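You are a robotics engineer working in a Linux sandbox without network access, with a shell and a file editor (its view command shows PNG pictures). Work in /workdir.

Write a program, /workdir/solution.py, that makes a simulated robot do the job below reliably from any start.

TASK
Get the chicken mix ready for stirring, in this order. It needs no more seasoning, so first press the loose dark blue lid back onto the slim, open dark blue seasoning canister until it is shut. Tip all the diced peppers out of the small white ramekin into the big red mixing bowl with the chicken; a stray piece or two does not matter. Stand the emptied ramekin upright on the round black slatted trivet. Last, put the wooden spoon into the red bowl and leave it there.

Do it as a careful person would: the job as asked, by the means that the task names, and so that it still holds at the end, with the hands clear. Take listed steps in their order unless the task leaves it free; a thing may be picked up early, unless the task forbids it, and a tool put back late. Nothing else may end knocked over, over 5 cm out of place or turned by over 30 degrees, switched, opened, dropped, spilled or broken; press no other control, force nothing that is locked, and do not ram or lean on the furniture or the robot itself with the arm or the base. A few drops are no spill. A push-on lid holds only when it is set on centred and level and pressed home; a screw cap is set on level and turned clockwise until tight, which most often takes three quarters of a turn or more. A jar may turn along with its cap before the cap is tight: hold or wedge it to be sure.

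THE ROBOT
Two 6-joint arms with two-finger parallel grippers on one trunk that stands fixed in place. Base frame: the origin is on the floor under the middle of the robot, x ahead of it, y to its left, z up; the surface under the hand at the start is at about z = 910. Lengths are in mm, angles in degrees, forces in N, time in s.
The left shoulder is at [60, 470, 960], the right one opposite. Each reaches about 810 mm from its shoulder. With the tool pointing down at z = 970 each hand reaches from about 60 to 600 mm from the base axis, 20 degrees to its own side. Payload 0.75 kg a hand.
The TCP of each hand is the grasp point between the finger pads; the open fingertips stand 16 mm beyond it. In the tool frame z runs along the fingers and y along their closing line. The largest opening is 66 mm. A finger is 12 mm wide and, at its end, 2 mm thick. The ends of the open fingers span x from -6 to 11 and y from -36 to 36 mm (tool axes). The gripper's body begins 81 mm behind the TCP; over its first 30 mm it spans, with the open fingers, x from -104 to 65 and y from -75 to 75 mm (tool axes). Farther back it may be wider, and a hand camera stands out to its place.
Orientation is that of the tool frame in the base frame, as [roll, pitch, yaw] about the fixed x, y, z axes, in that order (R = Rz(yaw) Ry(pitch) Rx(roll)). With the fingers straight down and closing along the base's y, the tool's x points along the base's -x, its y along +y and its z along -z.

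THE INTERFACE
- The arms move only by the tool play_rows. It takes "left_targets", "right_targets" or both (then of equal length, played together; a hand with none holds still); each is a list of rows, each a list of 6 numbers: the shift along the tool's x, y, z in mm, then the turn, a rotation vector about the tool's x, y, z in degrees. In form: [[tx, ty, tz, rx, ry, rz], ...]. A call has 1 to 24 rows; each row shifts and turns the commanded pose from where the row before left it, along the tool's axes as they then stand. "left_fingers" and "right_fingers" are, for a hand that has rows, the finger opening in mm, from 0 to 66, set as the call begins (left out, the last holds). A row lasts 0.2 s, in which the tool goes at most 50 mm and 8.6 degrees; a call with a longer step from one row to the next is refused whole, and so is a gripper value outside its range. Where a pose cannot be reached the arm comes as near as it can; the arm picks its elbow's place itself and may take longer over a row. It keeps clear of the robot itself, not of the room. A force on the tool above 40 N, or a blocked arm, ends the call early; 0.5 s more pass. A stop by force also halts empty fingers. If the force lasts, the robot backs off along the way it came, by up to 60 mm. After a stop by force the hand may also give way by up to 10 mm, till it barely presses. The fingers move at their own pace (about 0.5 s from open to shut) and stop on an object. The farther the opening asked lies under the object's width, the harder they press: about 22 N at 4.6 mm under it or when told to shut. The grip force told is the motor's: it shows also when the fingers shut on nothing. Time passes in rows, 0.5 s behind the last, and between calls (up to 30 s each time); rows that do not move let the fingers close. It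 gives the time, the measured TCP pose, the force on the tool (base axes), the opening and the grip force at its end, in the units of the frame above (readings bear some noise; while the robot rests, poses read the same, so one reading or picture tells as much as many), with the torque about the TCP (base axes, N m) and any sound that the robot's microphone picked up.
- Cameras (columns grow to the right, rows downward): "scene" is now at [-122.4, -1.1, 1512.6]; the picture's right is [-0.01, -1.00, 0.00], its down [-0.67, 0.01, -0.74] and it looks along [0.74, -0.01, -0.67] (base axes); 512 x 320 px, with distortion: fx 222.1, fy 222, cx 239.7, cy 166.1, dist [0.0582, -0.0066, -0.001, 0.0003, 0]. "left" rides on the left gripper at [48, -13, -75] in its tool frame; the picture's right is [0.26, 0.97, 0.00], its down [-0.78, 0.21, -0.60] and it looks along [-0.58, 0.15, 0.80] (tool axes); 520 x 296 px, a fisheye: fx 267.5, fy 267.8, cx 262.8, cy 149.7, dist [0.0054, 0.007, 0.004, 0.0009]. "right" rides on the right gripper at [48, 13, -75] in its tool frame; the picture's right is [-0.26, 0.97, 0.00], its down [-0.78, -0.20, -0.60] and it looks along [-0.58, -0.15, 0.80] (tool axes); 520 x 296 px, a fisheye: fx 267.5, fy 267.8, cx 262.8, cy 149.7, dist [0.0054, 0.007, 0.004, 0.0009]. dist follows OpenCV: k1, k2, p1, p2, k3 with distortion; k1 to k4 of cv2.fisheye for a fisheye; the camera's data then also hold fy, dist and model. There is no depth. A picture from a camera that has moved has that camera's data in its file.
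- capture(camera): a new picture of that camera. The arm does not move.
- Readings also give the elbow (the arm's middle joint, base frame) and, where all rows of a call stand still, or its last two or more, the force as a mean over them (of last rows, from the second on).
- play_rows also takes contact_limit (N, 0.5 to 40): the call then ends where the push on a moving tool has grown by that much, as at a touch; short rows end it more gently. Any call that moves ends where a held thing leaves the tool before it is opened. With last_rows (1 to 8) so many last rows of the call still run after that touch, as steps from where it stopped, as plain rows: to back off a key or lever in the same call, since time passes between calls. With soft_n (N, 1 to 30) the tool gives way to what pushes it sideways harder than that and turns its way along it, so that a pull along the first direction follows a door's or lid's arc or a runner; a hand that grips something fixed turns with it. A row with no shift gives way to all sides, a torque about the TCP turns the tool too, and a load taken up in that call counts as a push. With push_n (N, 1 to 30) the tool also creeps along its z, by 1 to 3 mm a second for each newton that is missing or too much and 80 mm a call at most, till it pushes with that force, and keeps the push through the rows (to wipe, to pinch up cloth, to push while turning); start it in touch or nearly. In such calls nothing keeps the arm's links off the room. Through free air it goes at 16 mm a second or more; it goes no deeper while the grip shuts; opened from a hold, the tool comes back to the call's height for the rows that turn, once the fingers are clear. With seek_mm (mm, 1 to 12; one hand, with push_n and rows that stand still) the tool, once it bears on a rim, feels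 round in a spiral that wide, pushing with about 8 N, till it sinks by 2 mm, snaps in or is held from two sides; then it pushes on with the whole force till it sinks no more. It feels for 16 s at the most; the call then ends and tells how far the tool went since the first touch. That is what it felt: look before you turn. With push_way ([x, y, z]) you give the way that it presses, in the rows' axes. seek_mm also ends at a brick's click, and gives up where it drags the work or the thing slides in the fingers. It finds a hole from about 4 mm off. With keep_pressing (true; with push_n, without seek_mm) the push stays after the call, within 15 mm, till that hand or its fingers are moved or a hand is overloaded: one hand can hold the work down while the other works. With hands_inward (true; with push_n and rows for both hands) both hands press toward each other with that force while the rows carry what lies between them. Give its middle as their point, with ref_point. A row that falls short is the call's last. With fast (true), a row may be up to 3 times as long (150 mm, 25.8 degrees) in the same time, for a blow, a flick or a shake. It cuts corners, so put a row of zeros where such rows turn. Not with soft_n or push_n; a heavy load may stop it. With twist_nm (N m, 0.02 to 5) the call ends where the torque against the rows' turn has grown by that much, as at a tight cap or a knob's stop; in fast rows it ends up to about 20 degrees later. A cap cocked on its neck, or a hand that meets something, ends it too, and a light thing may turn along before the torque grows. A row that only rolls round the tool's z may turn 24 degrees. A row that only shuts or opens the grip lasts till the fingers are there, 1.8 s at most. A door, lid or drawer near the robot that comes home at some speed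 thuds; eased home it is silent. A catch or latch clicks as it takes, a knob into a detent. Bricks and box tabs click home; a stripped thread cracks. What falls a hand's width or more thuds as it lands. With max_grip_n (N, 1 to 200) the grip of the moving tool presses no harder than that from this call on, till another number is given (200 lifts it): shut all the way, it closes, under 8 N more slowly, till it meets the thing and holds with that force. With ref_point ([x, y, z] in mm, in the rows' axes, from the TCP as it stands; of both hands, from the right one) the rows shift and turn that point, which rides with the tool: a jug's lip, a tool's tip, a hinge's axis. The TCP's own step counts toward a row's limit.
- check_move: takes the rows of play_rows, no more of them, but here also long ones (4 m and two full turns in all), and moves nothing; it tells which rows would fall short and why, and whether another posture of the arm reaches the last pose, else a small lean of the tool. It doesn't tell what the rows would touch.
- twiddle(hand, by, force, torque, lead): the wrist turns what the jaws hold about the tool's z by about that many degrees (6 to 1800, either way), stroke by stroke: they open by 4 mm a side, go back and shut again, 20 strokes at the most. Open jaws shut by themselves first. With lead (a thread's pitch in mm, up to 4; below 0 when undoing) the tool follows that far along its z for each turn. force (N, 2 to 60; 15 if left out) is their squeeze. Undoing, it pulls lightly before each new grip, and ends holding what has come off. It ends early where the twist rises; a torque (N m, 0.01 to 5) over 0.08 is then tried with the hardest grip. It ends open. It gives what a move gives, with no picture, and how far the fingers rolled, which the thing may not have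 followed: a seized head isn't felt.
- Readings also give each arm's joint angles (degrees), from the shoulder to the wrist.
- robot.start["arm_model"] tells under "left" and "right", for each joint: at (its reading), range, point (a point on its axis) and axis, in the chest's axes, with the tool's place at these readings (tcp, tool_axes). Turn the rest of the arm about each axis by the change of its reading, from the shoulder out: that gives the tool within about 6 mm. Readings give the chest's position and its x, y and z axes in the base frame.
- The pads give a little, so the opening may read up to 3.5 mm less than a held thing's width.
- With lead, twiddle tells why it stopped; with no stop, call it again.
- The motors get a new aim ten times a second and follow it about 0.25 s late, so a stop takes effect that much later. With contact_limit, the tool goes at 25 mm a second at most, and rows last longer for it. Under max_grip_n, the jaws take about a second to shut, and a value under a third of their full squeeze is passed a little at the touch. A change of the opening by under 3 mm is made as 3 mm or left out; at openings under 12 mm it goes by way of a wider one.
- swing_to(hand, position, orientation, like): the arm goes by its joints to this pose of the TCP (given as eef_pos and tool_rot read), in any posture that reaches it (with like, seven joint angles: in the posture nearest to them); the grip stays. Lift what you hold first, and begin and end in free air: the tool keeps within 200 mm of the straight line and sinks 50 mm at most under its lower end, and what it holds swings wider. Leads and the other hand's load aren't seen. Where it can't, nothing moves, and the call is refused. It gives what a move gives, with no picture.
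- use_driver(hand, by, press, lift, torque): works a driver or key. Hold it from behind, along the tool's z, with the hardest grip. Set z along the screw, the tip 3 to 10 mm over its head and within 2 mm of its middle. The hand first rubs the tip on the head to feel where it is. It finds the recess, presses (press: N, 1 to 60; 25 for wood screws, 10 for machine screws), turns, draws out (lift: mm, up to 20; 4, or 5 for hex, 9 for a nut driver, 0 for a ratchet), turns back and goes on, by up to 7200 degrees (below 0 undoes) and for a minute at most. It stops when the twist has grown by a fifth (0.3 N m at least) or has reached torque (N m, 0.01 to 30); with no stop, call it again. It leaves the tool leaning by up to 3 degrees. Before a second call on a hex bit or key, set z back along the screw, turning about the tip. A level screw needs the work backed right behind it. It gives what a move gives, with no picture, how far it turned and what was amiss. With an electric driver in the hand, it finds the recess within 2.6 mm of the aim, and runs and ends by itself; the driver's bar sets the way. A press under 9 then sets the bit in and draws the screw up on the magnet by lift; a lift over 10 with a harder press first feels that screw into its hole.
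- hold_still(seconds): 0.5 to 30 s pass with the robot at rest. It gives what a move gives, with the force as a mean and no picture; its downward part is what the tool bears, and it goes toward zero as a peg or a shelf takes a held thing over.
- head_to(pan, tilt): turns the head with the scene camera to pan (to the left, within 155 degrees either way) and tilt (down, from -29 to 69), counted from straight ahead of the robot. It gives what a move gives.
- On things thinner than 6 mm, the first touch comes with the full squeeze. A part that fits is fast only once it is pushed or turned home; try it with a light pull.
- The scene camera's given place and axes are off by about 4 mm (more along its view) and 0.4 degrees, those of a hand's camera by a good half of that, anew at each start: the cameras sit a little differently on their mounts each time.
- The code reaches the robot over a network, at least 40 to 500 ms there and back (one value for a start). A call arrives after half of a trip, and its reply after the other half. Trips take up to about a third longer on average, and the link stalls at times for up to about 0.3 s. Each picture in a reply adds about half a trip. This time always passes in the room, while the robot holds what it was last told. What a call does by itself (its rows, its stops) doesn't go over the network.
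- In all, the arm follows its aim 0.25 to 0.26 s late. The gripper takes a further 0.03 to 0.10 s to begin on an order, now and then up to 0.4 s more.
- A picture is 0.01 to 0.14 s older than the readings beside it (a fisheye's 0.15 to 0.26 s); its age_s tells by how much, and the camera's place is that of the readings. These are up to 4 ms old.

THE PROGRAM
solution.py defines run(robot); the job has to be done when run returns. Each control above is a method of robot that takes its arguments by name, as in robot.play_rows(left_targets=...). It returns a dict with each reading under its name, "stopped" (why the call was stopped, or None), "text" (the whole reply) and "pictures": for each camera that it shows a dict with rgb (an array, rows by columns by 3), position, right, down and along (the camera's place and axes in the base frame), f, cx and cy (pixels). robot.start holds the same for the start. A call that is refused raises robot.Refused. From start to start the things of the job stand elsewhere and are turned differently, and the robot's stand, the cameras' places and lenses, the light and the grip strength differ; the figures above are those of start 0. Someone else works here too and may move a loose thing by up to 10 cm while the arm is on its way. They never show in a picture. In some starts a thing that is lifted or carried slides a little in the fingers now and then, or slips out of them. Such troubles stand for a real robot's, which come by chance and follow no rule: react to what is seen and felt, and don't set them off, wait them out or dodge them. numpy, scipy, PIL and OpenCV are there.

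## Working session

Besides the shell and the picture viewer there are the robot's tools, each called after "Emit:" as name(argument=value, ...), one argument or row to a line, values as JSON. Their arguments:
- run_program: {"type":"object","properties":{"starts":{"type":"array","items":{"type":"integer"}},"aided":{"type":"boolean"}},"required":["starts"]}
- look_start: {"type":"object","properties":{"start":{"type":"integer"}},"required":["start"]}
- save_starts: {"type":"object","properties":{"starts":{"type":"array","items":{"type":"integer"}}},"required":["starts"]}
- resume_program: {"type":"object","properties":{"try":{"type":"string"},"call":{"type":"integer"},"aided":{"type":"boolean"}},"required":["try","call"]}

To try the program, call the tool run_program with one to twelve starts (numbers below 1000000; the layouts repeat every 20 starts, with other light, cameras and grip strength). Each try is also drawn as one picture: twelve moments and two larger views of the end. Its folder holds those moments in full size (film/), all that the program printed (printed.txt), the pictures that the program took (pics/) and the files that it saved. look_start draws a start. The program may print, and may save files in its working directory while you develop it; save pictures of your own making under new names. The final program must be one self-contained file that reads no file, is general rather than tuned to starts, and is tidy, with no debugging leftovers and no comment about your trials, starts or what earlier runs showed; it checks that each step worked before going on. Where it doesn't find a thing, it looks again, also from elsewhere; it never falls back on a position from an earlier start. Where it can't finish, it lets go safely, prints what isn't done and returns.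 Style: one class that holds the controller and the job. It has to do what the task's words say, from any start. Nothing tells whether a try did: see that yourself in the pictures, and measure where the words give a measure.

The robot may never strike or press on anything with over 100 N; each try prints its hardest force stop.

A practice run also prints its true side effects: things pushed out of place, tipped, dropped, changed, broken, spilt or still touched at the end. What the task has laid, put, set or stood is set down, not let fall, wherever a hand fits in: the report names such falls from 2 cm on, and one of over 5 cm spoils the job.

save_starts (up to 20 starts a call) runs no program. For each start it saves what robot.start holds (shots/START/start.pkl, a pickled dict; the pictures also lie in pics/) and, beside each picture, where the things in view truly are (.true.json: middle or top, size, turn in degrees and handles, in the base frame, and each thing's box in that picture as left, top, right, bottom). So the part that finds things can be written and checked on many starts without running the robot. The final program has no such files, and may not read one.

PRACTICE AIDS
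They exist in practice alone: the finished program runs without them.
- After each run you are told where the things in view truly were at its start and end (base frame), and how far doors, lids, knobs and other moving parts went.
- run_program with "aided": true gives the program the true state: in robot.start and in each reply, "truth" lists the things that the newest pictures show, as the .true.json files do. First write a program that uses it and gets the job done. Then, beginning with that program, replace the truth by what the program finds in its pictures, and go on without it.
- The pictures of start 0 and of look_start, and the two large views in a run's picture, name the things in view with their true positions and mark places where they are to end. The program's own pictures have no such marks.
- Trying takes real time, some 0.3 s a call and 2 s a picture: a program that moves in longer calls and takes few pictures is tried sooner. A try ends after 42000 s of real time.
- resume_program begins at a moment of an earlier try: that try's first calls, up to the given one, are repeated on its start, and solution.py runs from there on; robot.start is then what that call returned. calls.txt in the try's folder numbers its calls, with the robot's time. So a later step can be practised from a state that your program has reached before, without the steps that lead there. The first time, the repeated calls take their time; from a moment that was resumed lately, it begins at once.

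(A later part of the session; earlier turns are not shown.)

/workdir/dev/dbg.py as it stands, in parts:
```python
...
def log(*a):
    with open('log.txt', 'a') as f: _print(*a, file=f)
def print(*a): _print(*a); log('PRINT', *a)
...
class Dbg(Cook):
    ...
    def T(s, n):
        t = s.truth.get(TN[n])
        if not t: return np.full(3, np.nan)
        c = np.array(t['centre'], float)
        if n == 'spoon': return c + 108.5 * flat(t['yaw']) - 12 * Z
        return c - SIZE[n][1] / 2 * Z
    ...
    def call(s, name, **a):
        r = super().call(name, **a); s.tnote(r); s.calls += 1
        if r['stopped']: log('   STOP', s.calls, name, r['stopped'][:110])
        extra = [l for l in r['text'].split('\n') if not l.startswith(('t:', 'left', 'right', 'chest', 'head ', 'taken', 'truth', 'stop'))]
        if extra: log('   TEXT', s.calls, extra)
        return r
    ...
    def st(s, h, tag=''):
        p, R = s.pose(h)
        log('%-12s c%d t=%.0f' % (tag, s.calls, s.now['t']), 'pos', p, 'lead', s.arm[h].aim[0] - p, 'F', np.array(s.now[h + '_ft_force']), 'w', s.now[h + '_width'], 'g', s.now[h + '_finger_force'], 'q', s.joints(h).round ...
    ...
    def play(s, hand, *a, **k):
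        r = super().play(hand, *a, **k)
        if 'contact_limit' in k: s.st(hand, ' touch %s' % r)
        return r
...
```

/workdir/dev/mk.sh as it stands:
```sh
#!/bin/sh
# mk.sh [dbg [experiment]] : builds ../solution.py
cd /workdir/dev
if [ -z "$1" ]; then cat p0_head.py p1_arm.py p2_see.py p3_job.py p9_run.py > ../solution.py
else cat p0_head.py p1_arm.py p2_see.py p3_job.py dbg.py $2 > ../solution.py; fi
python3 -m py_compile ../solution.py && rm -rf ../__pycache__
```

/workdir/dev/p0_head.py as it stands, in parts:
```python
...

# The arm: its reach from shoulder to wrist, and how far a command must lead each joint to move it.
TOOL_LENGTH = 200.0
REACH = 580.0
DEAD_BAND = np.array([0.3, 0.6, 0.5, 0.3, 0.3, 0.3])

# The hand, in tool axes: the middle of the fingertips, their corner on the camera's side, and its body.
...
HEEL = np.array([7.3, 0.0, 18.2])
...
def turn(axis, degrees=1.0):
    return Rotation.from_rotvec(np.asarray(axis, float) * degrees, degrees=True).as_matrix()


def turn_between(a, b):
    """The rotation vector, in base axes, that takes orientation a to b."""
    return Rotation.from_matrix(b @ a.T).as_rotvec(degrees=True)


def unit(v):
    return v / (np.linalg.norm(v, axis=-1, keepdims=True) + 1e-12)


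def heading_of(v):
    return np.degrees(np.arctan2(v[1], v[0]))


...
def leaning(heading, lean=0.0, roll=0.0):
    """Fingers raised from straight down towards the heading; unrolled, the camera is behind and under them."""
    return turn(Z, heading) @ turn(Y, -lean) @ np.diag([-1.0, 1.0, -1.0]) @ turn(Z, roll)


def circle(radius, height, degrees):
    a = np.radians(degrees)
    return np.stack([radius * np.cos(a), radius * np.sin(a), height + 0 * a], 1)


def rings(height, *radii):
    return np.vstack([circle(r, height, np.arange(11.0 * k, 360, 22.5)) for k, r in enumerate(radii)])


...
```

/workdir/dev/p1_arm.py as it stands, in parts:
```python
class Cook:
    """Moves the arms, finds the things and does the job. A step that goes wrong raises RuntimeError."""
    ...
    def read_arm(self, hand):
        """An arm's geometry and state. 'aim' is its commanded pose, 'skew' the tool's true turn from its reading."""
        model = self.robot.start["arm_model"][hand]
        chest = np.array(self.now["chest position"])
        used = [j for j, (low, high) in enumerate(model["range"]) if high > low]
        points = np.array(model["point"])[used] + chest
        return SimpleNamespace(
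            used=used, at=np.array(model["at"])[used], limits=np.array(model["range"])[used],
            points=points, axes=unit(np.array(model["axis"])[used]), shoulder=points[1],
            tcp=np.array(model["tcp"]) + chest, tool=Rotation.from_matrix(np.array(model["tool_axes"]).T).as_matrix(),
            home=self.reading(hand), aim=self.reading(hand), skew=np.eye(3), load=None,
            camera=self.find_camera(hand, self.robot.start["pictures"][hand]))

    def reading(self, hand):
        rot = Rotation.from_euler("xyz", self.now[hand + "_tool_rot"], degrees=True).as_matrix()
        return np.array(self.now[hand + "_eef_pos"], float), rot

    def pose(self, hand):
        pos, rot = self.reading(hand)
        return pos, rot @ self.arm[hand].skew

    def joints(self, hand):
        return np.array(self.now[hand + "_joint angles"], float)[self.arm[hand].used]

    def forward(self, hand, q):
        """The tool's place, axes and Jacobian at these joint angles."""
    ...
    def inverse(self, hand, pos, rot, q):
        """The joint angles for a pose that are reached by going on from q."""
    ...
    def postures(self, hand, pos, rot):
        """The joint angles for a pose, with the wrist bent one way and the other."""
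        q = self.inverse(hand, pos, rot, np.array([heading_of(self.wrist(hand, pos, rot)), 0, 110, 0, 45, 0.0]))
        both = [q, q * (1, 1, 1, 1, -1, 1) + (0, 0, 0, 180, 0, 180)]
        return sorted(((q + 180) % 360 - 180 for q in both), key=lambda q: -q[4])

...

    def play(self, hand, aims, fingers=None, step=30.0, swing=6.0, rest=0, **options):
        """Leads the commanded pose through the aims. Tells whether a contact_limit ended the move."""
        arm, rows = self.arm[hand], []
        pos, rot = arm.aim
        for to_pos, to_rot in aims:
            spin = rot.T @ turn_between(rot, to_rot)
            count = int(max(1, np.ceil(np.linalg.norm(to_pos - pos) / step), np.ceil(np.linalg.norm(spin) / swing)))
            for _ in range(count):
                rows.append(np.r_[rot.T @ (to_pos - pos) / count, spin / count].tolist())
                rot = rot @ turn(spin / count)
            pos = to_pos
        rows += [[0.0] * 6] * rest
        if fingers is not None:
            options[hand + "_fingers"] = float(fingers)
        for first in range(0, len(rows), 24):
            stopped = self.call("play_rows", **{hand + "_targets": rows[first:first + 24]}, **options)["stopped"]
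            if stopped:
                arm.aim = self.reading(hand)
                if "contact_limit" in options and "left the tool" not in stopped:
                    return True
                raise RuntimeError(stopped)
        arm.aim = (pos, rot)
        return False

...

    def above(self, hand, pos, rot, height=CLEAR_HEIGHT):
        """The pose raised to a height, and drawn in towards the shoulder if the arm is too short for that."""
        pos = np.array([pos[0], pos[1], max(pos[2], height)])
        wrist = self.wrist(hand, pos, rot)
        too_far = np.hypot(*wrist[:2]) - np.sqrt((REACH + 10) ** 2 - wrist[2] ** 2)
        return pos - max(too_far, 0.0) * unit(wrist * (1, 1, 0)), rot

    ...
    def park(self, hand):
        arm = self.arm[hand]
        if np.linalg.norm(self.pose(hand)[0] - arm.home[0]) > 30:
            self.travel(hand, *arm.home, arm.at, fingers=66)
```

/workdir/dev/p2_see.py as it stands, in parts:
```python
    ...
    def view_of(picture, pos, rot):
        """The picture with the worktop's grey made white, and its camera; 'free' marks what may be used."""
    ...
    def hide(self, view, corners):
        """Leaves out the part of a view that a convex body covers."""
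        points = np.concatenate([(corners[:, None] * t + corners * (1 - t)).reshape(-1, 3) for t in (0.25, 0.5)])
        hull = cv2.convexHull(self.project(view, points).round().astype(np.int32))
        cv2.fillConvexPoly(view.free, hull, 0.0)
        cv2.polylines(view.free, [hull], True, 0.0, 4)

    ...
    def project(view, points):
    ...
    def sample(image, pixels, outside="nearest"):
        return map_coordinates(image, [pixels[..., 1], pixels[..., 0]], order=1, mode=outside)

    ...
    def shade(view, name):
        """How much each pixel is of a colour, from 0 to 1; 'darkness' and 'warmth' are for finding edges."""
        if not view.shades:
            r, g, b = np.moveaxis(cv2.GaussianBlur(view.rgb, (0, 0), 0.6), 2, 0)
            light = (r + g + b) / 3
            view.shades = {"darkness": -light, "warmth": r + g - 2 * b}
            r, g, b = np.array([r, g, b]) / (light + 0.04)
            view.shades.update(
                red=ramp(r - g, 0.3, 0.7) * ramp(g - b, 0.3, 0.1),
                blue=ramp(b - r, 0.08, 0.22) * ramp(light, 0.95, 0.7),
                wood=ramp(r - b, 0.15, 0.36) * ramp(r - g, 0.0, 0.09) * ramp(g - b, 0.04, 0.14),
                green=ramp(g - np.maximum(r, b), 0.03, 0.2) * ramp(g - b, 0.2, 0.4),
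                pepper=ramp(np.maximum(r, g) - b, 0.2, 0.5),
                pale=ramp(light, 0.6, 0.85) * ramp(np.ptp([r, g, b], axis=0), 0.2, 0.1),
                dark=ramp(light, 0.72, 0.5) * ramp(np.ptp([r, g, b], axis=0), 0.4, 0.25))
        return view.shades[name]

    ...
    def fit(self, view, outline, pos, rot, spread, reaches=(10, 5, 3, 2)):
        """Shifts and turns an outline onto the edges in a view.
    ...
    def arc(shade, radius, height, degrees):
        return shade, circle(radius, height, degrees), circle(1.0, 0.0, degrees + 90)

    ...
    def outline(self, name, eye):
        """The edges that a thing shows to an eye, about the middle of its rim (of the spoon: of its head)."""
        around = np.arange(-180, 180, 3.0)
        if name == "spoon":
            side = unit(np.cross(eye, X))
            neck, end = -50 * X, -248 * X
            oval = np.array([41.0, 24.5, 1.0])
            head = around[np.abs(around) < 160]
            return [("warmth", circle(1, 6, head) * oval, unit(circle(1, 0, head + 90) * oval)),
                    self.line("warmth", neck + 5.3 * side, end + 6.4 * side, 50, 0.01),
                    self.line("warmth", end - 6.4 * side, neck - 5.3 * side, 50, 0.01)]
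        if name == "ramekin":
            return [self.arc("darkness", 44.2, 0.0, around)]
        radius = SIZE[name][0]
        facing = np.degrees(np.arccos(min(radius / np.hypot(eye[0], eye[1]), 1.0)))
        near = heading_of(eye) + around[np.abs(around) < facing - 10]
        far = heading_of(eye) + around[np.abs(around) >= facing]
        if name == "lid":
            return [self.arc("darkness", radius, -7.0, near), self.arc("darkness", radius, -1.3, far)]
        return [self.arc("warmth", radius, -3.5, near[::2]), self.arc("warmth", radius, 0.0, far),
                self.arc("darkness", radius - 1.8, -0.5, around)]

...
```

View /workdir/dev/m.png

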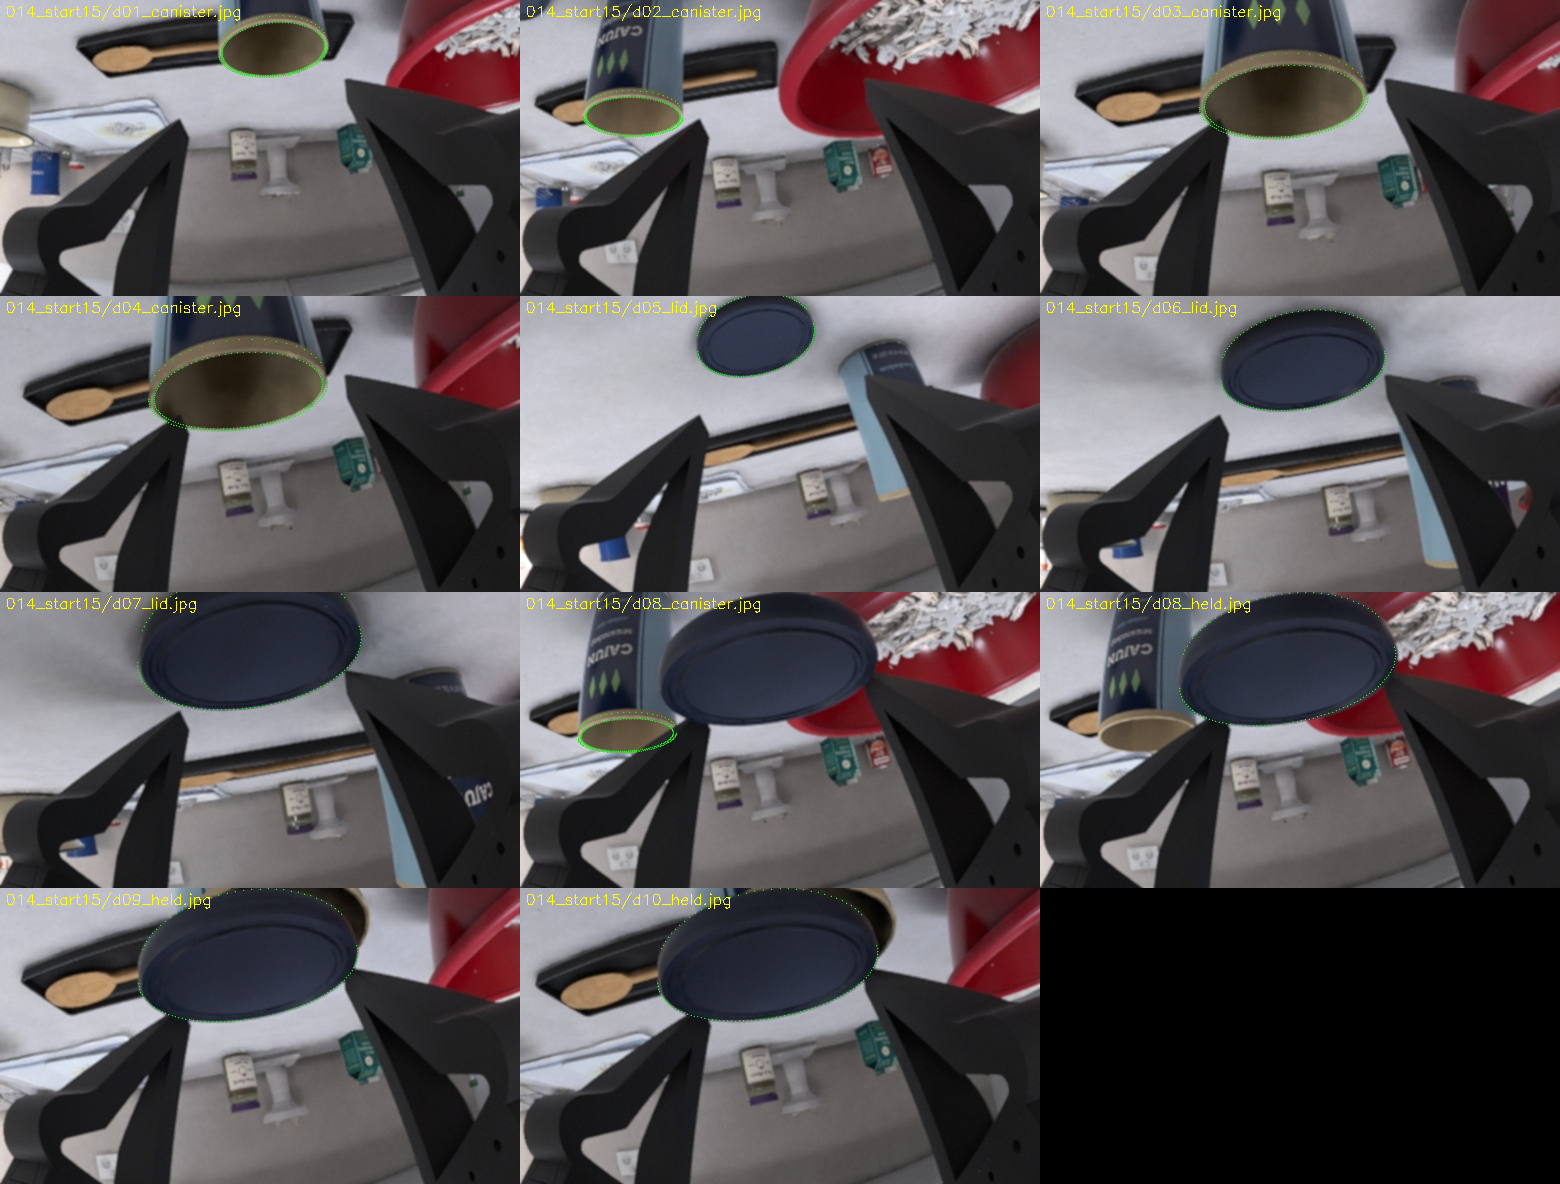

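```bash
cd /workdir/dev; cat > off.py <<'EOF'
# offline helpers: load a run's views with the current code
import pickle, sys, types, numpy as np
src = ''.join(open('/workdir/dev/' + f).read() for f in ('p0_head.py', 'p1_arm.py', 'p2_see.py', 'p3_job.py'))
exec(src)
np.set_printoptions(precision=1, suppress=True, linewidth=220)
def rv(R): return Rotation.from_matrix(R).as_rotvec(degrees=True)
def load(run):
    start, views = pickle.load(open('/workdir/runs/%s/views.pkl' % run, 'rb'))
    c = Cook(types.SimpleNamespace(start=start))
    out = []
    for cam, v, now, arms, truth, at in views:
        pic = dict(rgb=v.raw, f=v.focus[0], fy=v.focus[1], cx=v.centre[0], cy=v.centre[1], dist=v.dist, model='fisheye' if v.on_hand else 'x')
        w = Cook.view_of(pic, v.pos, v.rot); w.free = v.free.astype(np.float32); w.raw = v.raw
        out.append(types.SimpleNamespace(cam=cam, view=w, now=now, arms=arms, truth=truth, at=at))
    return c, out
def enter(c, s):
    c.now.update(s.now); c.at = dict(s.at)
    for h, (sk, l) in s.arms.items():
        c.arm[h].skew = sk; c.arm[h].load = l and types.SimpleNamespace(**l)
EOF
python3 - <<'EOF'
exec(open('off.py').read())
for r in ('014_start0','014_start15'):
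    c,V=load(r)
    for i,s in enumerate(V[1:],1):
        enter(c,s); p,R=c.pose('right')
        print(r,i,'tcp',p,'heel',p+R@HEEL,'cam',s.view.pos,'F',s.now['right_ft_force'], s.truth['seasoning canister']['centre'], s.truth['seasoning canister']['tilt'])
EOF
```

```text
014_start0 1 tcp [ 327.2 -294.7 1079. ] heel [ 333.2 -294.  1060.3] cam [ 243.3 -295.3 1107.4] F [6.0, 9.1, 7.2] [400.0, -280.0, 965.0] 0
014_start0 2 tcp [ 342.8 -188.2 1067.3] heel [ 349.  -187.5 1048.7] cam [ 258.6 -189.2 1094.6] F [-5.7, -12.3, -7.8] [400.0, -280.0, 965.0] 0
014_start0 3 tcp [ 387.7 -277.2 1049.1] heel [ 393.6 -276.7 1030.4] cam [ 303.9 -277.6 1077.8] F [10.2, 12.0, 2.7] [400.0, -280.0, 965.0] 0
014_start0 4 tcp [ 394.3 -281.  1045.7] heel [ 400.6 -280.2 1027.1] cam [ 310.  -281.8 1072.9] F [-6.6, -4.3, -5.4] [400.0, -280.0, 965.0] 0
014_start0 5 tcp [ 276.7 -373.1  985.3] heel [ 282.9 -374.4  966.8] cam [ 197.7 -343.6 1012.4] F [1.4, -1.2, 8.4] [400.0, -280.0, 965.0] 0
014_start0 6 tcp [ 325.4 -381.   946. ] heel [ 331.6 -382.5  927.5] cam [ 246.3 -351.6  972.9] F [-6.0, -2.3, 2.8] [400.0, -280.0, 965.0] 0
014_start0 7 tcp [ 349.7 -382.9  936.3] heel [ 355.8 -384.4  917.7] cam [ 270.7 -353.5  963.5] F [2.5, -1.0, -3.7] [400.0, -280.0, 965.0] 0
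014_start0 8 tcp [ 340.9 -192.2 1060.7] heel [ 346.9 -191.9 1042. ] cam [ 257.1 -191.8 1089.2] F [-6.0, -11.2, -5.3] [400.0, -280.0, 965.0] 0
014_start15 1 tcp [ 447.2 -197.  1081.5] heel [ 453.4 -195.8 1062.9] cam [ 360.  -202.1 1105.1] F [1.3, 1.5, 6.6] [500.0, -180.0, 965.0] 0
014_start15 2 tcp [ 441.8  -97.7 1061.5] heel [ 447.8  -96.7 1042.9] cam [ 354.8 -102.7 1085.8] F [-10.2, -15.3, -6.7] [500.0, -180.0, 965.0] 0
014_start15 3 tcp [ 490.6 -183.6 1037.4] heel [ 496.2 -182.8 1018.6] cam [ 404.2 -188.5 1063.7] F [13.9, 12.9, 3.1] [500.0, -182.0, 966.0] 3
014_start15 4 tcp [ 498.5 -188.6 1038.9] heel [ 504.5 -187.5 1020.3] cam [ 411.6 -193.9 1063.5] F [4.4, 4.5, -2.3] [502.0, -186.0, 967.0] 3
014_start15 5 tcp [ 397.4 -284.6  984.2] heel [ 403.7 -284.   965.6] cam [ 310.2 -280.2 1007.7] F [0.5, 0.4, 6.9] [503.0, -185.0, 965.0] 0
014_start15 6 tcp [ 426.3 -291.6  944.1] heel [ 432.3 -291.1  925.4] cam [ 339.5 -287.1  968.9] F [-9.8, -5.1, 0.5] [503.0, -185.0, 965.0] 0
014_start15 7 tcp [ 453.4 -287.7  933.7] heel [ 459.6 -287.1  915.1] cam [ 366.3 -283.4  957.5] F [0.6, -1.7, -5.5] [503.0, -185.0, 965.0] 0
014_start15 8 tcp [ 440.6 -100.1 1053.4] heel [ 446.4  -99.4 1034.7] cam [ 354.  -104.5 1078.9] F [-9.3, -12.3, -6.2] [503.0, -185.0, 965.0] 0
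014_start15 9 tcp [ 515.7 -199.  1043.2] heel [ 521.2 -198.1 1024.4] cam [ 429.4 -203.9 1069.8] F [12.6, 9.4, 3.0] [503.0, -185.0, 965.0] 0
014_start15 10 tcp [ 515.3 -201.4 1039.7] heel [ 521.6 -200.1 1021.2] cam [ 428.  -206.5 1062.6] F [-4.8, -2.9, 8.0] [502.0, -186.0, 965.0] 0
```

```bash
cd /workdir/dev; cat > e1.py <<'EOF'
class E(Dbg):
    def probe(s, h, tag):
        a = s.arm[h].aim; out = []
        for d in (Z * 25, -Z * 25, X * 25, -X * 25, Y*25, -Y*25):
            s.play(h, [(a[0] + d, a[1]), a], rest=1); out.append(s.reading(h)[0] - a[0])
        log(tag, 'probe', *out, 'mean', np.mean(out, 0))
    def run(s):
        h = 'right'
        s.probe(h, 'home')
        for pos, hd in (((450, -200, 1120), 12), ((280, -380, 1120), -10)):
            pos = np.array(pos, float); rot = leaning(hd, 41)
            s.play(h, [(pos, rot)]); s.st(h, 'rows'); s.probe(h, 'rows')
        for pos, hd in (((450, -200, 1120), 12), ((280, -380, 1120), -10), ((450, -200, 1120), 12)):
            pos = np.array(pos, float); rot = leaning(hd, 41)
            like = np.zeros(7); like[s.arm[h].used] = s.postures(h, pos, rot)[0]
            r = s.call('swing_to', hand=h, position=pos.tolist(), orientation=Rotation.from_matrix(rot).as_euler('xyz', degrees=True).tolist(), like=like.tolist())
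            s.arm[h].aim = (pos, rot); s.st(h, 'swing'); log(turn_between(s.reading(h)[1], rot))
            s.play(h, [], rest=2); s.st(h, 'rest')
            s.probe(h, 'swing'); log(turn_between(s.reading(h)[1], rot))
EXP = E
EOF
./mk.sh dbg e1.py
```

```text
(no output)
```

Emit:
run_program(
  starts=[15],
  aided=true,
)

```text
start 15: the program ran to its end; ended at 59 s after 44 calls; force stops 0; side effects: none; picture: runs/015_start15/film.png
truly, at the start (base frame, mm): seasoning canister middle [500.0, -180.0, 965.0], turned -90.0 degrees; ramekin middle [460.0, 290.0, 939.0], turned -90.0 degrees; mixing bowl middle [500.0, 50.0, 966.0], turned -90.0 degrees; trivet middle [440.0, 460.0, 919.0], turned -90.0 degrees; wooden spoon middle [637.0, -245.0, 922.0], turned -89.0 degrees; canister lid middle [440.0, -280.0, 914.0], turned -90.0 degrees
truly, at the end (base frame, mm): seasoning canister middle [500.0, -180.0, 965.0], turned -90.0 degrees; ramekin middle [460.0, 290.0, 939.0], turned -90.0 degrees; mixing bowl middle [500.0, 50.0, 966.0], turned -90.0 degrees; trivet middle [440.0, 460.0, 919.0], turned -90.0 degrees; wooden spoon middle [637.0, -245.0, 922.0], turned -89.0 degrees; canister lid middle [440.0, -280.0, 914.0], turned -90.0 degrees; spoon rest middle [637.0, -235.0, 917.0], turned -89.0 degrees
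```

```bash
cd /workdir; cat $(ls -dt runs/* | head -1)/log.txt
```

```text
home probe [1.6 0.  0.4] [ 1.1  0.  -4.3] [ 5.4 -0.1 -2.3] [-4.2  0.  -0.9] [-2.5  0.8 -1. ] [-1.9 -1.2 -0.1] mean [-0.1 -0.1 -1.4]
rows         c7 t=10 pos [ 447.  -204.2 1117.4] lead [3.  4.2 2.6] F [ -9.3 -10.4  -5.6] w 66.0 g 0.0 q [ 43  -1  89 -23  58  37]
rows probe [-0.4 -1.1  2.9] [-0.8 -1.5 -1.2] [  4.8   3.2 -10.4] [-3.4 -0.7 -1.6] [  1.5   4.2 -11.4] [-1.9 -1.4 -2.1] mean [-0.   0.4 -4. ]
rows         c14 t=21 pos [ 281.9 -377.1 1119.5] lead [-1.9 -2.9  0.5] F [7.7 3.5 5.8] w 66.0 g 0.1 q [ 51 -40 122 -36  78  62]
rows probe [ 0.1  1.  -1.2] [ 0.2  0.4 -3.3] [ 1.7  2.  -0.1] [-2.9 -1.8 -1.1] [-0.3  2.4  0. ] [-2.4 -0.9 -1.7] mean [-0.6  0.5 -1.2]
swing        c21 t=30 pos [ 446.7 -201.3 1111.9] lead [3.3 1.3 8.1] F [-11.2  -8.   -6.7] w 66.0 g 0.0 q [ 43   0  89 -24  58  38]
[ 0.9 -1.   0.2]
rest         c22 t=31 pos [ 447.7 -201.1 1112. ] lead [2.3 1.1 8. ] F [-10.   -8.3  -6. ] w 66.0 g 0.0 q [ 43   0  89 -23  58  37]
swing probe [-1.2  0.7 -3.8] [-1.   0.1 -7.1] [  4.1   3.4 -16.2] [-2.9 -0.8 -7.8] [  2.5   4.2 -17. ] [-0.2 -2.1 -7.2] mean [ 0.2  0.9 -9.8]
[ 0.4 -0.9 -0.1]
swing        c29 t=40 pos [ 281.4 -376.7 1117.2] lead [-1.4 -3.3  2.8] F [8.8 5.  6.5] w 66.0 g 0.1 q [ 51 -40 122 -35  78  62]
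[ 0.2 -0.9 -0.2]
rest         c30 t=41 pos [ 281.  -377.1 1116.7] lead [-1.  -2.9  3.3] F [8.  5.7 5.8] w 66.0 g 0.0 q [ 51 -40 122 -35  78  62]
swing probe [ 0.1  1.4 -3.5] [-0.3  0.4 -6.8] [ 1.2  2.4 -3.7] [-2.4 -1.7 -4.5] [ 0.5  1.6 -4. ] [-2.4 -0.6 -5. ] mean [-0.5  0.6 -4.6]
[ 0.2 -0.7 -0.1]
swing        c37 t=51 pos [ 446.6 -200.9 1112.1] lead [3.4 0.9 7.9] F [-11.4  -9.1  -6.6] w 66.0 g 0.1 q [ 43   0  89 -24  58  38]
[ 1.  -1.1  0.2]
rest         c38 t=52 pos [ 448.  -200.  1113.2] lead [2.  0.  6.8] F [-7.1 -4.2 -2. ] w 66.0 g 0.1 q [ 43   0  89 -24  58  38]
swing probe [-0.9  1.1 -3.2] [-1.2  0.4 -8.1] [  5.    2.8 -17.3] [-2.2 -0.5 -8. ] [  2.6   4.2 -16.7] [-0.9 -1.3 -7.2] mean [  0.4   1.1 -10.1]
[ 0.4 -0.6 -0. ]
END t=59 calls 44 lid [440.0, -280.0, 914.0] tilt 0 yaw -90.0 canister [500.0, -180.0, 965.0] tilt 0 yaw -90.0 ramekin [460.0, 290.0, 939.0] tilt 0 yaw -90.0 bowl [500.0, 50.0, 966.0] tilt 0 yaw -90.0 trivet [440.0, 460.0, 919.0] tilt 0 yaw -90.0 spoon [637.0, -245.0, 922.0] tilt 0 yaw -89.0
```

```bash
cd /workdir/dev; cat > e1.py <<'EOF'
class E(Dbg):
    def run(s):
        rng = np.random.default_rng(1); data = []
        for h, sg in (('right', -1), ('left', 1)):
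            for pos, hd, lean in (((520, 200 * sg, 1130), -12 * sg, 41), ((280, 380 * sg, 1130), 10 * sg, 41), ((420, 300*sg, 1120), -20*sg, 0), ((450, 150*sg, 1160), -40*sg, 60)):
                pos = np.array(pos, float); rot = leaning(hd, lean)
                q0 = s.postures(h, pos, rot)[0]
                like = np.zeros(7); like[s.arm[h].used] = q0
                try: s.call('swing_to', hand=h, position=pos.tolist(), orientation=Rotation.from_matrix(rot).as_euler('xyz', degrees=True).tolist(), like=like.tolist())
                except RuntimeError as e: log(e); continue
                s.arm[h].aim = (pos, rot)
                for k in range(14):
                    size = (3, 3, 1.2, 3, 1.0, 0.6, 3)[k % 7]
                    qa = s.inverse(h, *s.arm[h].aim, q0)
                    qb = (q0 if size == 3 else qa) + size * rng.uniform(-1, 1, 6)
                    before = s.inverse(h, *s.reading(h), q0)
                    s.play(h, [s.forward(h, qb)[:2]], rest=k % 2 * 2)
                    data.append((h, qa, qb, before, s.inverse(h, *s.reading(h), q0), s.joints(h), k % 2, s.now[h + '_ft_force']))
            s.park(h)
        pickle.dump((s.robot.start, data), open('lag.pkl', 'wb'))
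EXP = E
EOF
./mk.sh dbg e1.py
```

```text
(no output)
```

Emit:
run_program(
  starts=[15,0,3,6],
  aided=true,
)

```text
start 15: the program ran to its end; ended at 150 s after 124 calls; force stops 0; side effects: none; picture: runs/016_start15/film.png
truly, at the start (base frame, mm): seasoning canister middle [500.0, -180.0, 965.0], turned -90.0 degrees; ramekin middle [460.0, 290.0, 939.0], turned -90.0 degrees; mixing bowl middle [500.0, 50.0, 966.0], turned -90.0 degrees; trivet middle [440.0, 460.0, 919.0], turned -90.0 degrees; wooden spoon middle [637.0, -245.0, 922.0], turned -89.0 degrees; canister lid middle [440.0, -280.0, 914.0], turned -90.0 degrees
truly, at the end (base frame, mm): seasoning canister middle [500.0, -180.0, 965.0], turned -90.0 degrees; ramekin middle [460.0, 290.0, 939.0], turned -90.0 degrees; mixing bowl middle [500.0, 50.0, 966.0], turned -90.0 degrees; trivet middle [440.0, 460.0, 919.0], turned -90.0 degrees; wooden spoon middle [637.0, -245.0, 922.0], turned -89.0 degrees; canister lid middle [440.0, -280.0, 914.0], turned -90.0 degrees; top worktop unit drawer middle [558.0, 470.0, 780.0], slid to 0.0 (shut 0.0, open 475.0)
truly, parts that move: top worktop unit drawer slides from 0 (shut) to 475 (open) mm: 0 at the start, 0 to 0 on the way, 0 at the end

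start 0: the program ran to its end; ended at 171 s after 124 calls; force stops 0; side effects: none; picture: runs/016_start0/film.png
truly, at the start (base frame, mm): seasoning canister middle [400.0, -280.0, 965.0], turned -90.0 degrees; ramekin middle [360.0, 190.0, 939.0], turned -90.0 degrees; mixing bowl middle [400.0, -50.0, 966.0], turned -90.0 degrees; trivet middle [340.0, 360.0, 919.0], turned -90.0 degrees; wooden spoon middle [537.0, -345.0, 922.0], turned -89.0 degrees; canister lid middle [340.0, -380.0, 914.0], turned -90.0 degrees; spoon rest middle [537.0, -335.0, 917.0], turned -89.0 degrees; top worktop unit drawer middle [458.0, 370.0, 780.0], slid to 0.0 (shut 0.0, open 475.0)
truly, at the end (base frame, mm): seasoning canister middle [400.0, -280.0, 965.0], turned -90.0 degrees; ramekin middle [360.0, 190.0, 939.0], turned -90.0 degrees; mixing bowl middle [400.0, -50.0, 966.0], turned -90.0 degrees; trivet middle [340.0, 360.0, 919.0], turned -90.0 degrees; wooden spoon middle [537.0, -345.0, 922.0], turned -89.0 degrees; canister lid middle [340.0, -380.0, 914.0], turned -90.0 degrees; spoon rest middle [537.0, -335.0, 917.0], turned -89.0 degrees; top worktop unit drawer middle [458.0, 370.0, 780.0], slid to 0.0 (shut 0.0, open 475.0); chip bowl middle [580.0, -750.0, 953.0], turned -90.0 degrees
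truly, parts that move: top worktop unit drawer slides from 0 (shut) to 475 (open) mm: 0 at the start, 0 to 0 on the way, 0 at the end

start 3: the program ran to its end; ended at 147 s after 124 calls; force stops 0; side effects: none; picture: runs/016_start3/film.png
truly, at the start (base frame, mm): seasoning canister middle [400.0, -280.0, 965.0], turned -90.0 degrees; ramekin middle [360.0, 190.0, 939.0], turned -90.0 degrees; mixing bowl middle [400.0, -50.0, 966.0], turned -90.0 degrees; trivet middle [340.0, 360.0, 919.0], turned -90.0 degrees; wooden spoon middle [537.0, -345.0, 922.0], turned -89.0 degrees; canister lid middle [340.0, -380.0, 914.0], turned -90.0 degrees; spoon rest middle [537.0, -335.0, 917.0], turned -89.0 degrees; top worktop unit drawer middle [458.0, 370.0, 780.0], slid to 0.0 (shut 0.0, open 475.0)
truly, at the end (base frame, mm): seasoning canister middle [400.0, -280.0, 965.0], turned -90.0 degrees; ramekin middle [360.0, 190.0, 939.0], turned -90.0 degrees; mixing bowl middle [400.0, -50.0, 966.0], turned -90.0 degrees; trivet middle [340.0, 360.0, 919.0], turned -90.0 degrees; wooden spoon middle [537.0, -345.0, 922.0], turned -89.0 degrees; canister lid middle [340.0, -380.0, 914.0], turned -90.0 degrees; spoon rest middle [537.0, -335.0, 917.0], turned -89.0 degrees; top worktop unit drawer middle [458.0, 370.0, 780.0], slid to 0.0 (shut 0.0, open 475.0)
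truly, parts that move: top worktop unit drawer slides from 0 (shut) to 475 (open) mm: 0 at the start, 0 to 0 on the way, 0 at the end

start 6: the program ran to its end; ended at 143 s after 124 calls; force stops 0; side effects: none; picture: runs/016_start6/film.png
truly, at the start (base frame, mm): seasoning canister middle [400.0, -280.0, 965.0], turned -90.0 degrees; ramekin middle [360.0, 190.0, 939.0], turned -90.0 degrees; mixing bowl middle [400.0, -50.0, 966.0], turned -90.0 degrees; trivet middle [340.0, 360.0, 919.0], turned -90.0 degrees; wooden spoon middle [537.0, -345.0, 922.0], turned -89.0 degrees; canister lid middle [340.0, -380.0, 914.0], turned -90.0 degrees; spoon rest middle [537.0, -335.0, 917.0], turned -89.0 degrees; top worktop unit drawer middle [458.0, 370.0, 780.0], slid to 0.0 (shut 0.0, open 475.0)
truly, at the end (base frame, mm): seasoning canister middle [400.0, -280.0, 965.0], turned -90.0 degrees; ramekin middle [360.0, 190.0, 939.0], turned -90.0 degrees; mixing bowl middle [400.0, -50.0, 966.0], turned -90.0 degrees; trivet middle [340.0, 360.0, 919.0], turned -90.0 degrees; wooden spoon middle [537.0, -345.0, 922.0], turned -89.0 degrees; canister lid middle [340.0, -380.0, 914.0], turned -90.0 degrees; spoon rest middle [537.0, -335.0, 917.0], turned -89.0 degrees; top worktop unit drawer middle [458.0, 370.0, 780.0], slid to 0.0 (shut 0.0, open 475.0); chip bowl middle [580.0, -750.0, 953.0], turned -90.0 degrees
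truly, parts that move: top worktop unit drawer slides from 0 (shut) to 475 (open) mm: 0 at the start, 0 to 0 on the way, 0 at the end
```

```bash
cd /workdir; ls -dt runs/* | head -4; for r in $(ls -dt runs/* | head -4); do cut -c1-200 $r/log.txt; done
```

```text
runs/016_start0
runs/016_start3
runs/016_start6
runs/016_start15
 travel      c62 t=85 pos [ 303.7 -469.4 1148.5] lead [-3.5 -0.3  9.7] F [ 0.7  0.  -8.5] w 65.9 g 0.1 q [  0 -18  92   0 109   0]
 travel      c124 t=171 pos [ 303.7  468.8 1149.9] lead [-3.4  0.8  8.2] F [ 2.7 -0.6 -4.6] w 65.9 g 0.1 q [  0 -18  92   0 109   0]
END t=171 calls 124 lid [340.0, -380.0, 914.0] tilt 0 yaw -90.0 canister [400.0, -280.0, 965.0] tilt 0 yaw -90.0 ramekin [360.0, 190.0, 939.0] tilt 0 yaw -90.0 bowl [400.0, -50.0, 966.0] tilt 0 yaw -9
 travel      c62 t=74 pos [ 304.5 -469.1 1149. ] lead [-4.2 -0.6  9.2] F [ 1.4  2.5 -7.5] w 66.0 g 0.1 q [  0 -18  92   0 109   0]
 travel      c124 t=147 pos [ 303.7  470.5 1151.8] lead [-2.7  0.2  6.5] F [-1.1 -1.1 -7.4] w 66.0 g 0.1 q [  0 -18  91   0 109  -1]
END t=147 calls 124 lid [340.0, -380.0, 914.0] tilt 0 yaw -90.0 canister [400.0, -280.0, 965.0] tilt 0 yaw -90.0 ramekin [360.0, 190.0, 939.0] tilt 0 yaw -90.0 bowl [400.0, -50.0, 966.0] tilt 0 yaw -9
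 travel      c62 t=72 pos [ 304.3 -469.7 1150.3] lead [-3.6 -0.9  8.1] F [ 2.1  2.2 -7. ] w 66.0 g 0.0 q [  0 -18  91   0 109   0]
 travel      c124 t=143 pos [ 303.6  470.1 1148.7] lead [-3.   0.4  8.6] F [-0.7 -1.  -8.6] w 66.0 g 0.1 q [  0 -18  92   0 109   0]
END t=143 calls 124 lid [340.0, -380.0, 914.0] tilt 0 yaw -90.0 canister [400.0, -280.0, 965.0] tilt 0 yaw -90.0 ramekin [360.0, 190.0, 939.0] tilt 0 yaw -90.0 bowl [400.0, -50.0, 966.0] tilt 0 yaw -9
 travel      c62 t=75 pos [ 303.8 -469.9 1149.9] lead [-3.1 -0.3  8.4] F [ 1.1  1.9 -6.4] w 66.0 g 0.1 q [  0 -18  92   0 109   0]
 travel      c124 t=150 pos [ 304.   468.9 1148.7] lead [-3.5  0.9  9.2] F [ 1.5 -0.6 -8.8] w 66.0 g 0.1 q [  0 -18  92   0 109   0]
END t=150 calls 124 lid [440.0, -280.0, 914.0] tilt 0 yaw -90.0 canister [500.0, -180.0, 965.0] tilt 0 yaw -90.0 ramekin [460.0, 290.0, 939.0] tilt 0 yaw -90.0 bowl [500.0, 50.0, 966.0] tilt 0 yaw -90
```

```bash
cd /workdir/dev; cat > t_lag.py <<'EOF'
exec(open('off.py').read())
np.set_printoptions(precision=2)
def levers(c,h,q):
    # horizontal moment arms about each joint of: elbow, wrist, tcp
    arm=c.arm[h]; steps = Rotation.from_rotvec(arm.axes * (q - arm.at)[:, None], degrees=True).as_matrix()
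    rot, shift, axes, points = np.eye(3), np.zeros(3), [], []
    for step, axis, point in zip(steps, arm.axes, arm.points):
        axes.append(rot @ axis); points.append(rot @ point + shift)
        shift = shift + rot @ (point - step @ point); rot = rot @ step
    pos=rot@arm.tcp+shift; R=rot@arm.tool; w=pos-200*R[:,2]
    return np.array([[np.cross(a,p-pt)[2] for p in (w,pos)] for a,pt in zip(axes,points)])
ALL={}
for r in (0,3,6,15):
    start,D=pickle.load(open('../runs/016_start%d/lag.pkl'%r,'rb'))
    c=Cook(types.SimpleNamespace(start=start))
    for h in ('right','left'):
        d=[x for x in D if x[0]==h]
        qa,qb,b,m=[np.array([x[k] for x in d]) for k in (1,2,3,4)]
        rest=np.array([x[6] for x in d])
        L=np.array([levers(c,h,q) for q in m])/100
        line=[]
        for j in range(6):
            mv=m[:,j]-b[:,j]; ok=np.abs(mv)>0.3; s=np.sign(mv); lag=qb[:,j]-m[:,j]
            g=L[:,j,0]*0.6+L[:,j,1]*0.4
            A=np.stack([g,s],1) if j in (1,2,3,4) else np.stack([1+0*g,s],1)
            x=np.linalg.lstsq(A[ok],lag[ok],rcond=None)[0]
            line.append('%5.2f %4.2f(%.2f)'%(x[0],x[1],np.std((A@x-lag)[ok])))
            ALL.setdefault(j,[]).append(np.c_[lag,s,L[:,j],mv,rest][ok])
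        print(r,h[0],' | '.join(line))
for j in range(6):
    a=np.vstack(ALL[j]); lag,s,w,t,mv,rest=a.T
    A=np.stack([1+0*s,w,t,s,s*np.abs(.6*w+.4*t),mv,s*rest],1); x=np.linalg.lstsq(A,lag,rcond=None)[0]
    print(j,np.round(x,3),'res %.2f'%np.std(A@x-lag), 'lever range',w.min(),w.max())
EOF
python3 t_lag.py
```

```text
0 r -0.01 0.18(0.25) |  0.27 0.96(0.33) |  0.12 0.50(0.38) |  0.33 0.19(0.28) |  0.59 0.09(0.24) |  0.12 0.18(0.39)
0 l  0.08 0.13(0.21) |  0.24 0.82(0.23) |  0.12 0.35(0.29) |  0.64 0.12(0.27) |  0.36 0.16(0.28) | -0.03 0.08(0.33)
3 r -0.03 0.18(0.25) |  0.25 0.96(0.21) |  0.13 0.44(0.28) |  0.41 0.17(0.22) |  0.14 0.22(0.29) | -0.03 0.21(0.30)
3 l -0.00 0.17(0.22) |  0.23 0.72(0.28) |  0.15 0.46(0.33) |  0.74 0.17(0.27) |  0.23 0.26(0.29) | -0.04 0.06(0.35)
6 r -0.02 0.19(0.16) |  0.27 0.87(0.21) |  0.10 0.33(0.23) |  0.42 0.19(0.34) |  0.28 0.25(0.21) |  0.07 0.04(0.34)
6 l  0.06 0.14(0.16) |  0.24 0.77(0.22) |  0.15 0.45(0.27) |  0.50 0.14(0.30) |  0.14 0.17(0.24) |  0.12 0.11(0.37)
15 r -0.05 0.16(0.17) |  0.27 0.92(0.24) |  0.12 0.40(0.28) |  0.42 0.14(0.33) |  0.45 0.17(0.22) |  0.01 0.08(0.32)
15 l  0.03 0.16(0.13) |  0.27 0.84(0.34) |  0.12 0.37(0.21) |  0.55 0.07(0.29) |  0.24 0.23(0.26) |  0.02 0.06(0.30)
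0 [-0.    0.   -0.    0.19  0.    0.02 -0.12] res 0.19 lever range -0.0 -0.0
1 [ 0.23  0.28  0.06  0.32  0.16  0.   -0.03] res 0.21 lever range -4.277432613340434 -1.3672582902528605
2 [ 3.69  1.4  -0.02  0.28  0.04 -0.   -0.  ] res 0.30 lever range -2.9982531067642255 -2.888377661067293
3 [  0.   -16.64   0.16   0.16   0.17   0.02  -0.14] res 0.29 lever range -0.00036112773292146016 0.0031362959513312207
4 [ 0.02 17.92  0.16  0.27  0.03 -0.02 -0.12] res 0.26 lever range 0.00019177586594671918 0.0032567130454261295
5 [   0.04  588.38 -412.58    0.14 -311.94    0.05   -0.14] res 0.33 lever range -0.0002727302644639451 0.0006289914451645018
```

```bash
cd /workdir/dev; python3 - <<'EOF'
import re
s=open('p0_head.py').read()
s=s.replace('''# The arm: its reach from shoulder to wrist, and how far a command must lead each joint to move it.
TOOL_LENGTH = 200.0
REACH = 580.0
DEAD_BAND = np.array([0.3, 0.6, 0.5, 0.3, 0.3, 0.3])
''','''# The arm: its reach from shoulder to wrist, and how far each joint stays behind its command,
# by friction and, for each 100 mm of leverage, by the arm's weight and the friction that this adds.
TOOL_LENGTH = 200.0
REACH = 580.0
FRICTION = np.array([0.18, 0.32, 0.40, 0.17, 0.20, 0.15])
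SAG = np.array([0.0, 0.25, 0.13, 0.4, 0.3, 0.0])
LOADED_FRICTION = np.array([0.0, 0.16, 0.0, 0.0, 0.0, 0.0])
''')
open('p0_head.py','w').write(s)
s=open('p1_arm.py').read()
a=s.index('    def play(self'); b=s.index('    def above(self')
s=s[:a]+'''    def play(self, hand, aims, fingers=None, rest=0, **options):
        """Leads the commanded pose through the aims. Tells whether a contact_limit ended the move."""
        arm = self.arm[hand]
        path = [arm.aim, *between([arm.aim, *aims], 48.0, 8.4)]
        rows = [np.r_[rot.T @ (to_pos - pos), rot.T @ turn_between(rot, to_rot)].tolist()
                for (pos, rot), (to_pos, to_rot) in zip(path, path[1:])] + [[0.0] * 6] * rest
        if fingers is not None:
            options[hand + "_fingers"] = float(fingers)
        for first in range(0, len(rows), 24):
            stopped = self.call("play_rows", **{hand + "_targets": rows[first:first + 24]}, **options)["stopped"]
            if stopped:
                arm.aim = self.reading(hand)
                if "contact_limit" in options and "left the tool" not in stopped:
                    return True
                raise RuntimeError(stopped)
        arm.aim = path[-1]
        return False

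    def lag(self, hand, q):
        """How far each joint sags, and how far its command must lead it before it moves."""
        _, rot, jacobian = self.forward(hand, q)
        lever = (np.degrees(jacobian[2]) - 120 * np.cross(jacobian[3:].T, rot[:, 2])[:, 2]) / 100
        return SAG * lever, FRICTION + LOADED_FRICTION * np.abs(lever)

    def move(self, hand, *poses, step=30.0, swing=6.0, **options):
        """Takes the tool through the poses in straight lines, with commands that make up for the joints' lag."""
        q, aims = self.inverse(hand, *self.reading(hand), self.joints(hand)), []
        for pos, rot in between([self.pose(hand), *poses], step, swing):
            before, q = q, self.inverse(hand, pos, rot @ self.arm[hand].skew.T, q)
            sag, friction = self.lag(hand, q)
            aims.append(self.forward(hand, q + sag + friction * np.clip((q - before) / 0.03, -1, 1))[:2])
        return self.play(hand, aims, **options)

    def settle(self, hand, pos, rot, within=0.8, tries=3, **options):
        """Moves to a pose, then nudges the joints that are still off until the tool is that near."""
        self.move(hand, (pos, rot), **options)
        rot = rot @ self.arm[hand].skew.T
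        goal = self.inverse(hand, pos, rot, self.joints(hand))
        sag, friction = self.lag(hand, goal)
        lever = np.linalg.norm(self.forward(hand, goal)[2][:3], axis=0) + 0.8
        last = np.full(6, np.inf)
        for _ in range(tries):
            p, r = self.reading(hand)
            if np.linalg.norm(p - pos) < within and np.linalg.norm(turn_between(r, rot)) < 0.7:
                break
            q = self.inverse(hand, p, r, goal)
            lead = self.inverse(hand, *self.arm[hand].aim, goal) - q - sag
            way = np.sign(goal - q)
            stuck = (np.abs(q - last) < 0.03) & (lead * way > 0)
            push = np.minimum(np.maximum(lead * way, 0.7 * friction) + 0.05 * stuck, friction + 0.6)
            lagging = np.abs(goal - q) * lever > 0.45 * within
            last = q
            self.play(hand, [self.forward(hand, goal + sag + np.where(lagging, way * push, 0.5 * lead))[:2]])

    def grip(self, hand, opening):
        self.play(hand, [], fingers=opening, rest=4)

'''+s[b:]
s=s.replace("home=self.reading(hand), aim=self.reading(hand)","home=self.reading(hand), aim=self.reading(hand)")
open('p1_arm.py','w').write(s)
s=open('p0_head.py').read()
s=s.replace('''def unit(v):''','''def between(poses, step, swing):
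    """The poses after the first, with more put in so that none is farther than a step and a swing from the last."""
    for (pos, rot), (to_pos, to_rot) in zip(poses, poses[1:]):
        spin = turn_between(rot, to_rot)
        count = int(max(1, np.ceil(np.linalg.norm(to_pos - pos) / step), np.ceil(np.linalg.norm(spin) / swing)))
        for part in np.arange(1, count + 1) / count:
            yield pos + part * (to_pos - pos), turn(spin, part) @ rot


def unit(v):''')
open('p0_head.py','w').write(s)

s=open('p2_see.py').read()
s=s.replace('''view.shades = {"darkness": -light, "warmth": r + g - 2 * b}''','''view.shades = {"darkness": -light, "warmth": r + g - 2 * b, "coolness": b - r}''')
s=s.replace("'darkness' and 'warmth' are for finding edges","darkness, warmth and coolness are for finding edges")
s=s.replace('''        return [self.arc("warmth", radius, -3.5, near[::2]), self.arc("warmth", radius, 0.0, far),
                self.arc("darkness", radius - 1.8, -0.5, around)]''','''        left, right = (circle(radius - 0.6, 0.0, heading_of(eye) + np.array([side * facing]))[0] for side in (-1, 1))
        walls = [self.line("coolness", left - 8 * Z, left - 104 * Z, 30, 0.0), self.line("coolness", right - 104 * Z, right - 8 * Z, 30, 0.0)]
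        return walls + [self.arc("warmth", radius, -3.5, near[::2]), self.arc("warmth", radius, 0.0, far),
                        self.arc("darkness", radius - 1.8, -0.5, around)]''')
open('p2_see.py','w').write(s)
EOF
cat > t_can.py <<'EOF'
exec(open('off.py').read())
ims=[]
for r in ('014_start0','014_start15'):
    c,V=load(r)
    for i in (1,2,3,4,8):
        s=V[i]; enter(c,s); v=s.view
        if i==8:
            l=c.arm['right'].load; p,R=c.pose('right'); c.hide(v,p+(l.pos+np.vstack([rings(0,36),rings(-7,36)])@l.rot.T)@R.T)
        f=max((c.fit(v,lambda e:c.outline('canister',e),c.at['canister']+110*Z,np.eye(3),[10,10,10,3,3,.01],rr) for rr in ((20,12,6,3,2),(10,5,3,2))),key=lambda f:f.match)
        # per part residuals
        out=[]
        im=cv2.resize(v.raw[:,:,::-1],None,fx=3,fy=3,interpolation=cv2.INTER_CUBIC)
        for sh,pts,tan in c.outline('canister',f.rot.T@(v.pos-f.pos)):
            at=c.project(v,f.pos+pts@f.rot.T); n=unit(c.project(v,f.pos+(pts+.3*tan)@f.rot.T)-at)@[[0,1],[-1,0]]
            st=np.arange(-4,4.01,.1); L=at[:,None]+n[:,None]*st[:,None]
            fall=-gaussian_filter1d(c.sample(c.shade(v,sh),L),5,order=1,mode='nearest'); ok=(c.sample(v.free,at,'constant')>.9)
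            mm=np.linalg.norm(f.pos+pts@f.rot.T-v.pos,axis=1)/267
            out.append('%.2f/%.2f(%d)'%(np.median((st[fall.argmax(1)]*mm)[ok]),np.median(fall.max(1)[ok])*10,ok.sum()) if ok.any() else '-')
            for a in at:
                if np.abs(a).max()<2000: cv2.circle(im,tuple(int(round(k*3+1)) for k in a),1,(0,255,0),-1)
        print(r,i,f.pos,f.rot[:2,2]*57.3,'%.2f'%f.match,*out)
        ims.append(cv2.resize(im[:480,:1100],None,fx=.45,fy=.45,interpolation=cv2.INTER_AREA))
cv2.imwrite('m.png',np.hstack([np.vstack(ims[:5]),np.vstack(ims[5:])]))
EOF
python3 t_can.py
```

```text
014_start0 1 [ 396.3 -276.6 1019.4] [ 1.  -1.8] 0.83 0.19/0.01(14) 0.15/0.04(19) 0.98/0.15(23) -0.28/0.10(69) 0.06/0.22(120)
014_start0 2 [ 395.6 -279.8 1018.8] [ 0.2 -0.4] 0.64 0.62/0.02(27) 1.25/0.01(24) 1.05/0.16(23) -0.38/0.13(49) 0.00/0.24(109)
014_start0 3 [ 397.6 -279.4 1020.5] [-0.7  0.4] 0.77 -0.06/0.01(6) 0.42/0.03(10) 0.67/0.15(20) -0.31/0.11(73) 0.04/0.17(120)
014_start0 4 [ 397.6 -279.7 1020.1] [ 0.4 -0.3] 0.70 0.46/0.01(4) 0.62/0.03(8) 0.44/0.13(16) -0.13/0.10(75) 0.10/0.18(120)
014_start0 8 [ 397.4 -282.3 1018.2] [0.5 0.4] 0.64 - 1.14/0.01(27) 1.32/0.18(13) -0.16/0.14(33) 0.00/0.23(65)
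014_start15 1 [ 495.1 -179.6 1015.1] [ 3.5 -4.9] 0.86 0.62/0.02(8) 0.97/0.03(11) 1.07/0.11(23) -0.07/0.09(69) 0.00/0.17(120)
014_start15 2 [ 496.1 -186.  1017.3] [ 0.7 -0.2] 0.71 0.69/0.02(30) 1.20/0.02(27) 1.32/0.13(23) -0.11/0.10(56) 0.00/0.17(120)
014_start15 3 [ 499.6 -189.  1021.2] [-0.8 -2.6] 0.74 0.17/0.01(13) 0.26/0.03(15) 0.86/0.11(20) -0.25/0.09(60) 0.05/0.14(108)
014_start15 4 [ 501.6 -195.3 1022.9] [-0.1 -1.5] 0.69 0.66/0.02(10) 0.60/0.03(13) 0.82/0.11(20) -0.20/0.09(63) 0.06/0.15(109)
014_start15 8 [ 499.4 -196.  1024.6] [1.3 4.5] 0.73 1.78/0.02(8) 0.40/0.02(30) 1.55/0.15(21) -0.27/0.12(33) 0.00/0.21(76)
```

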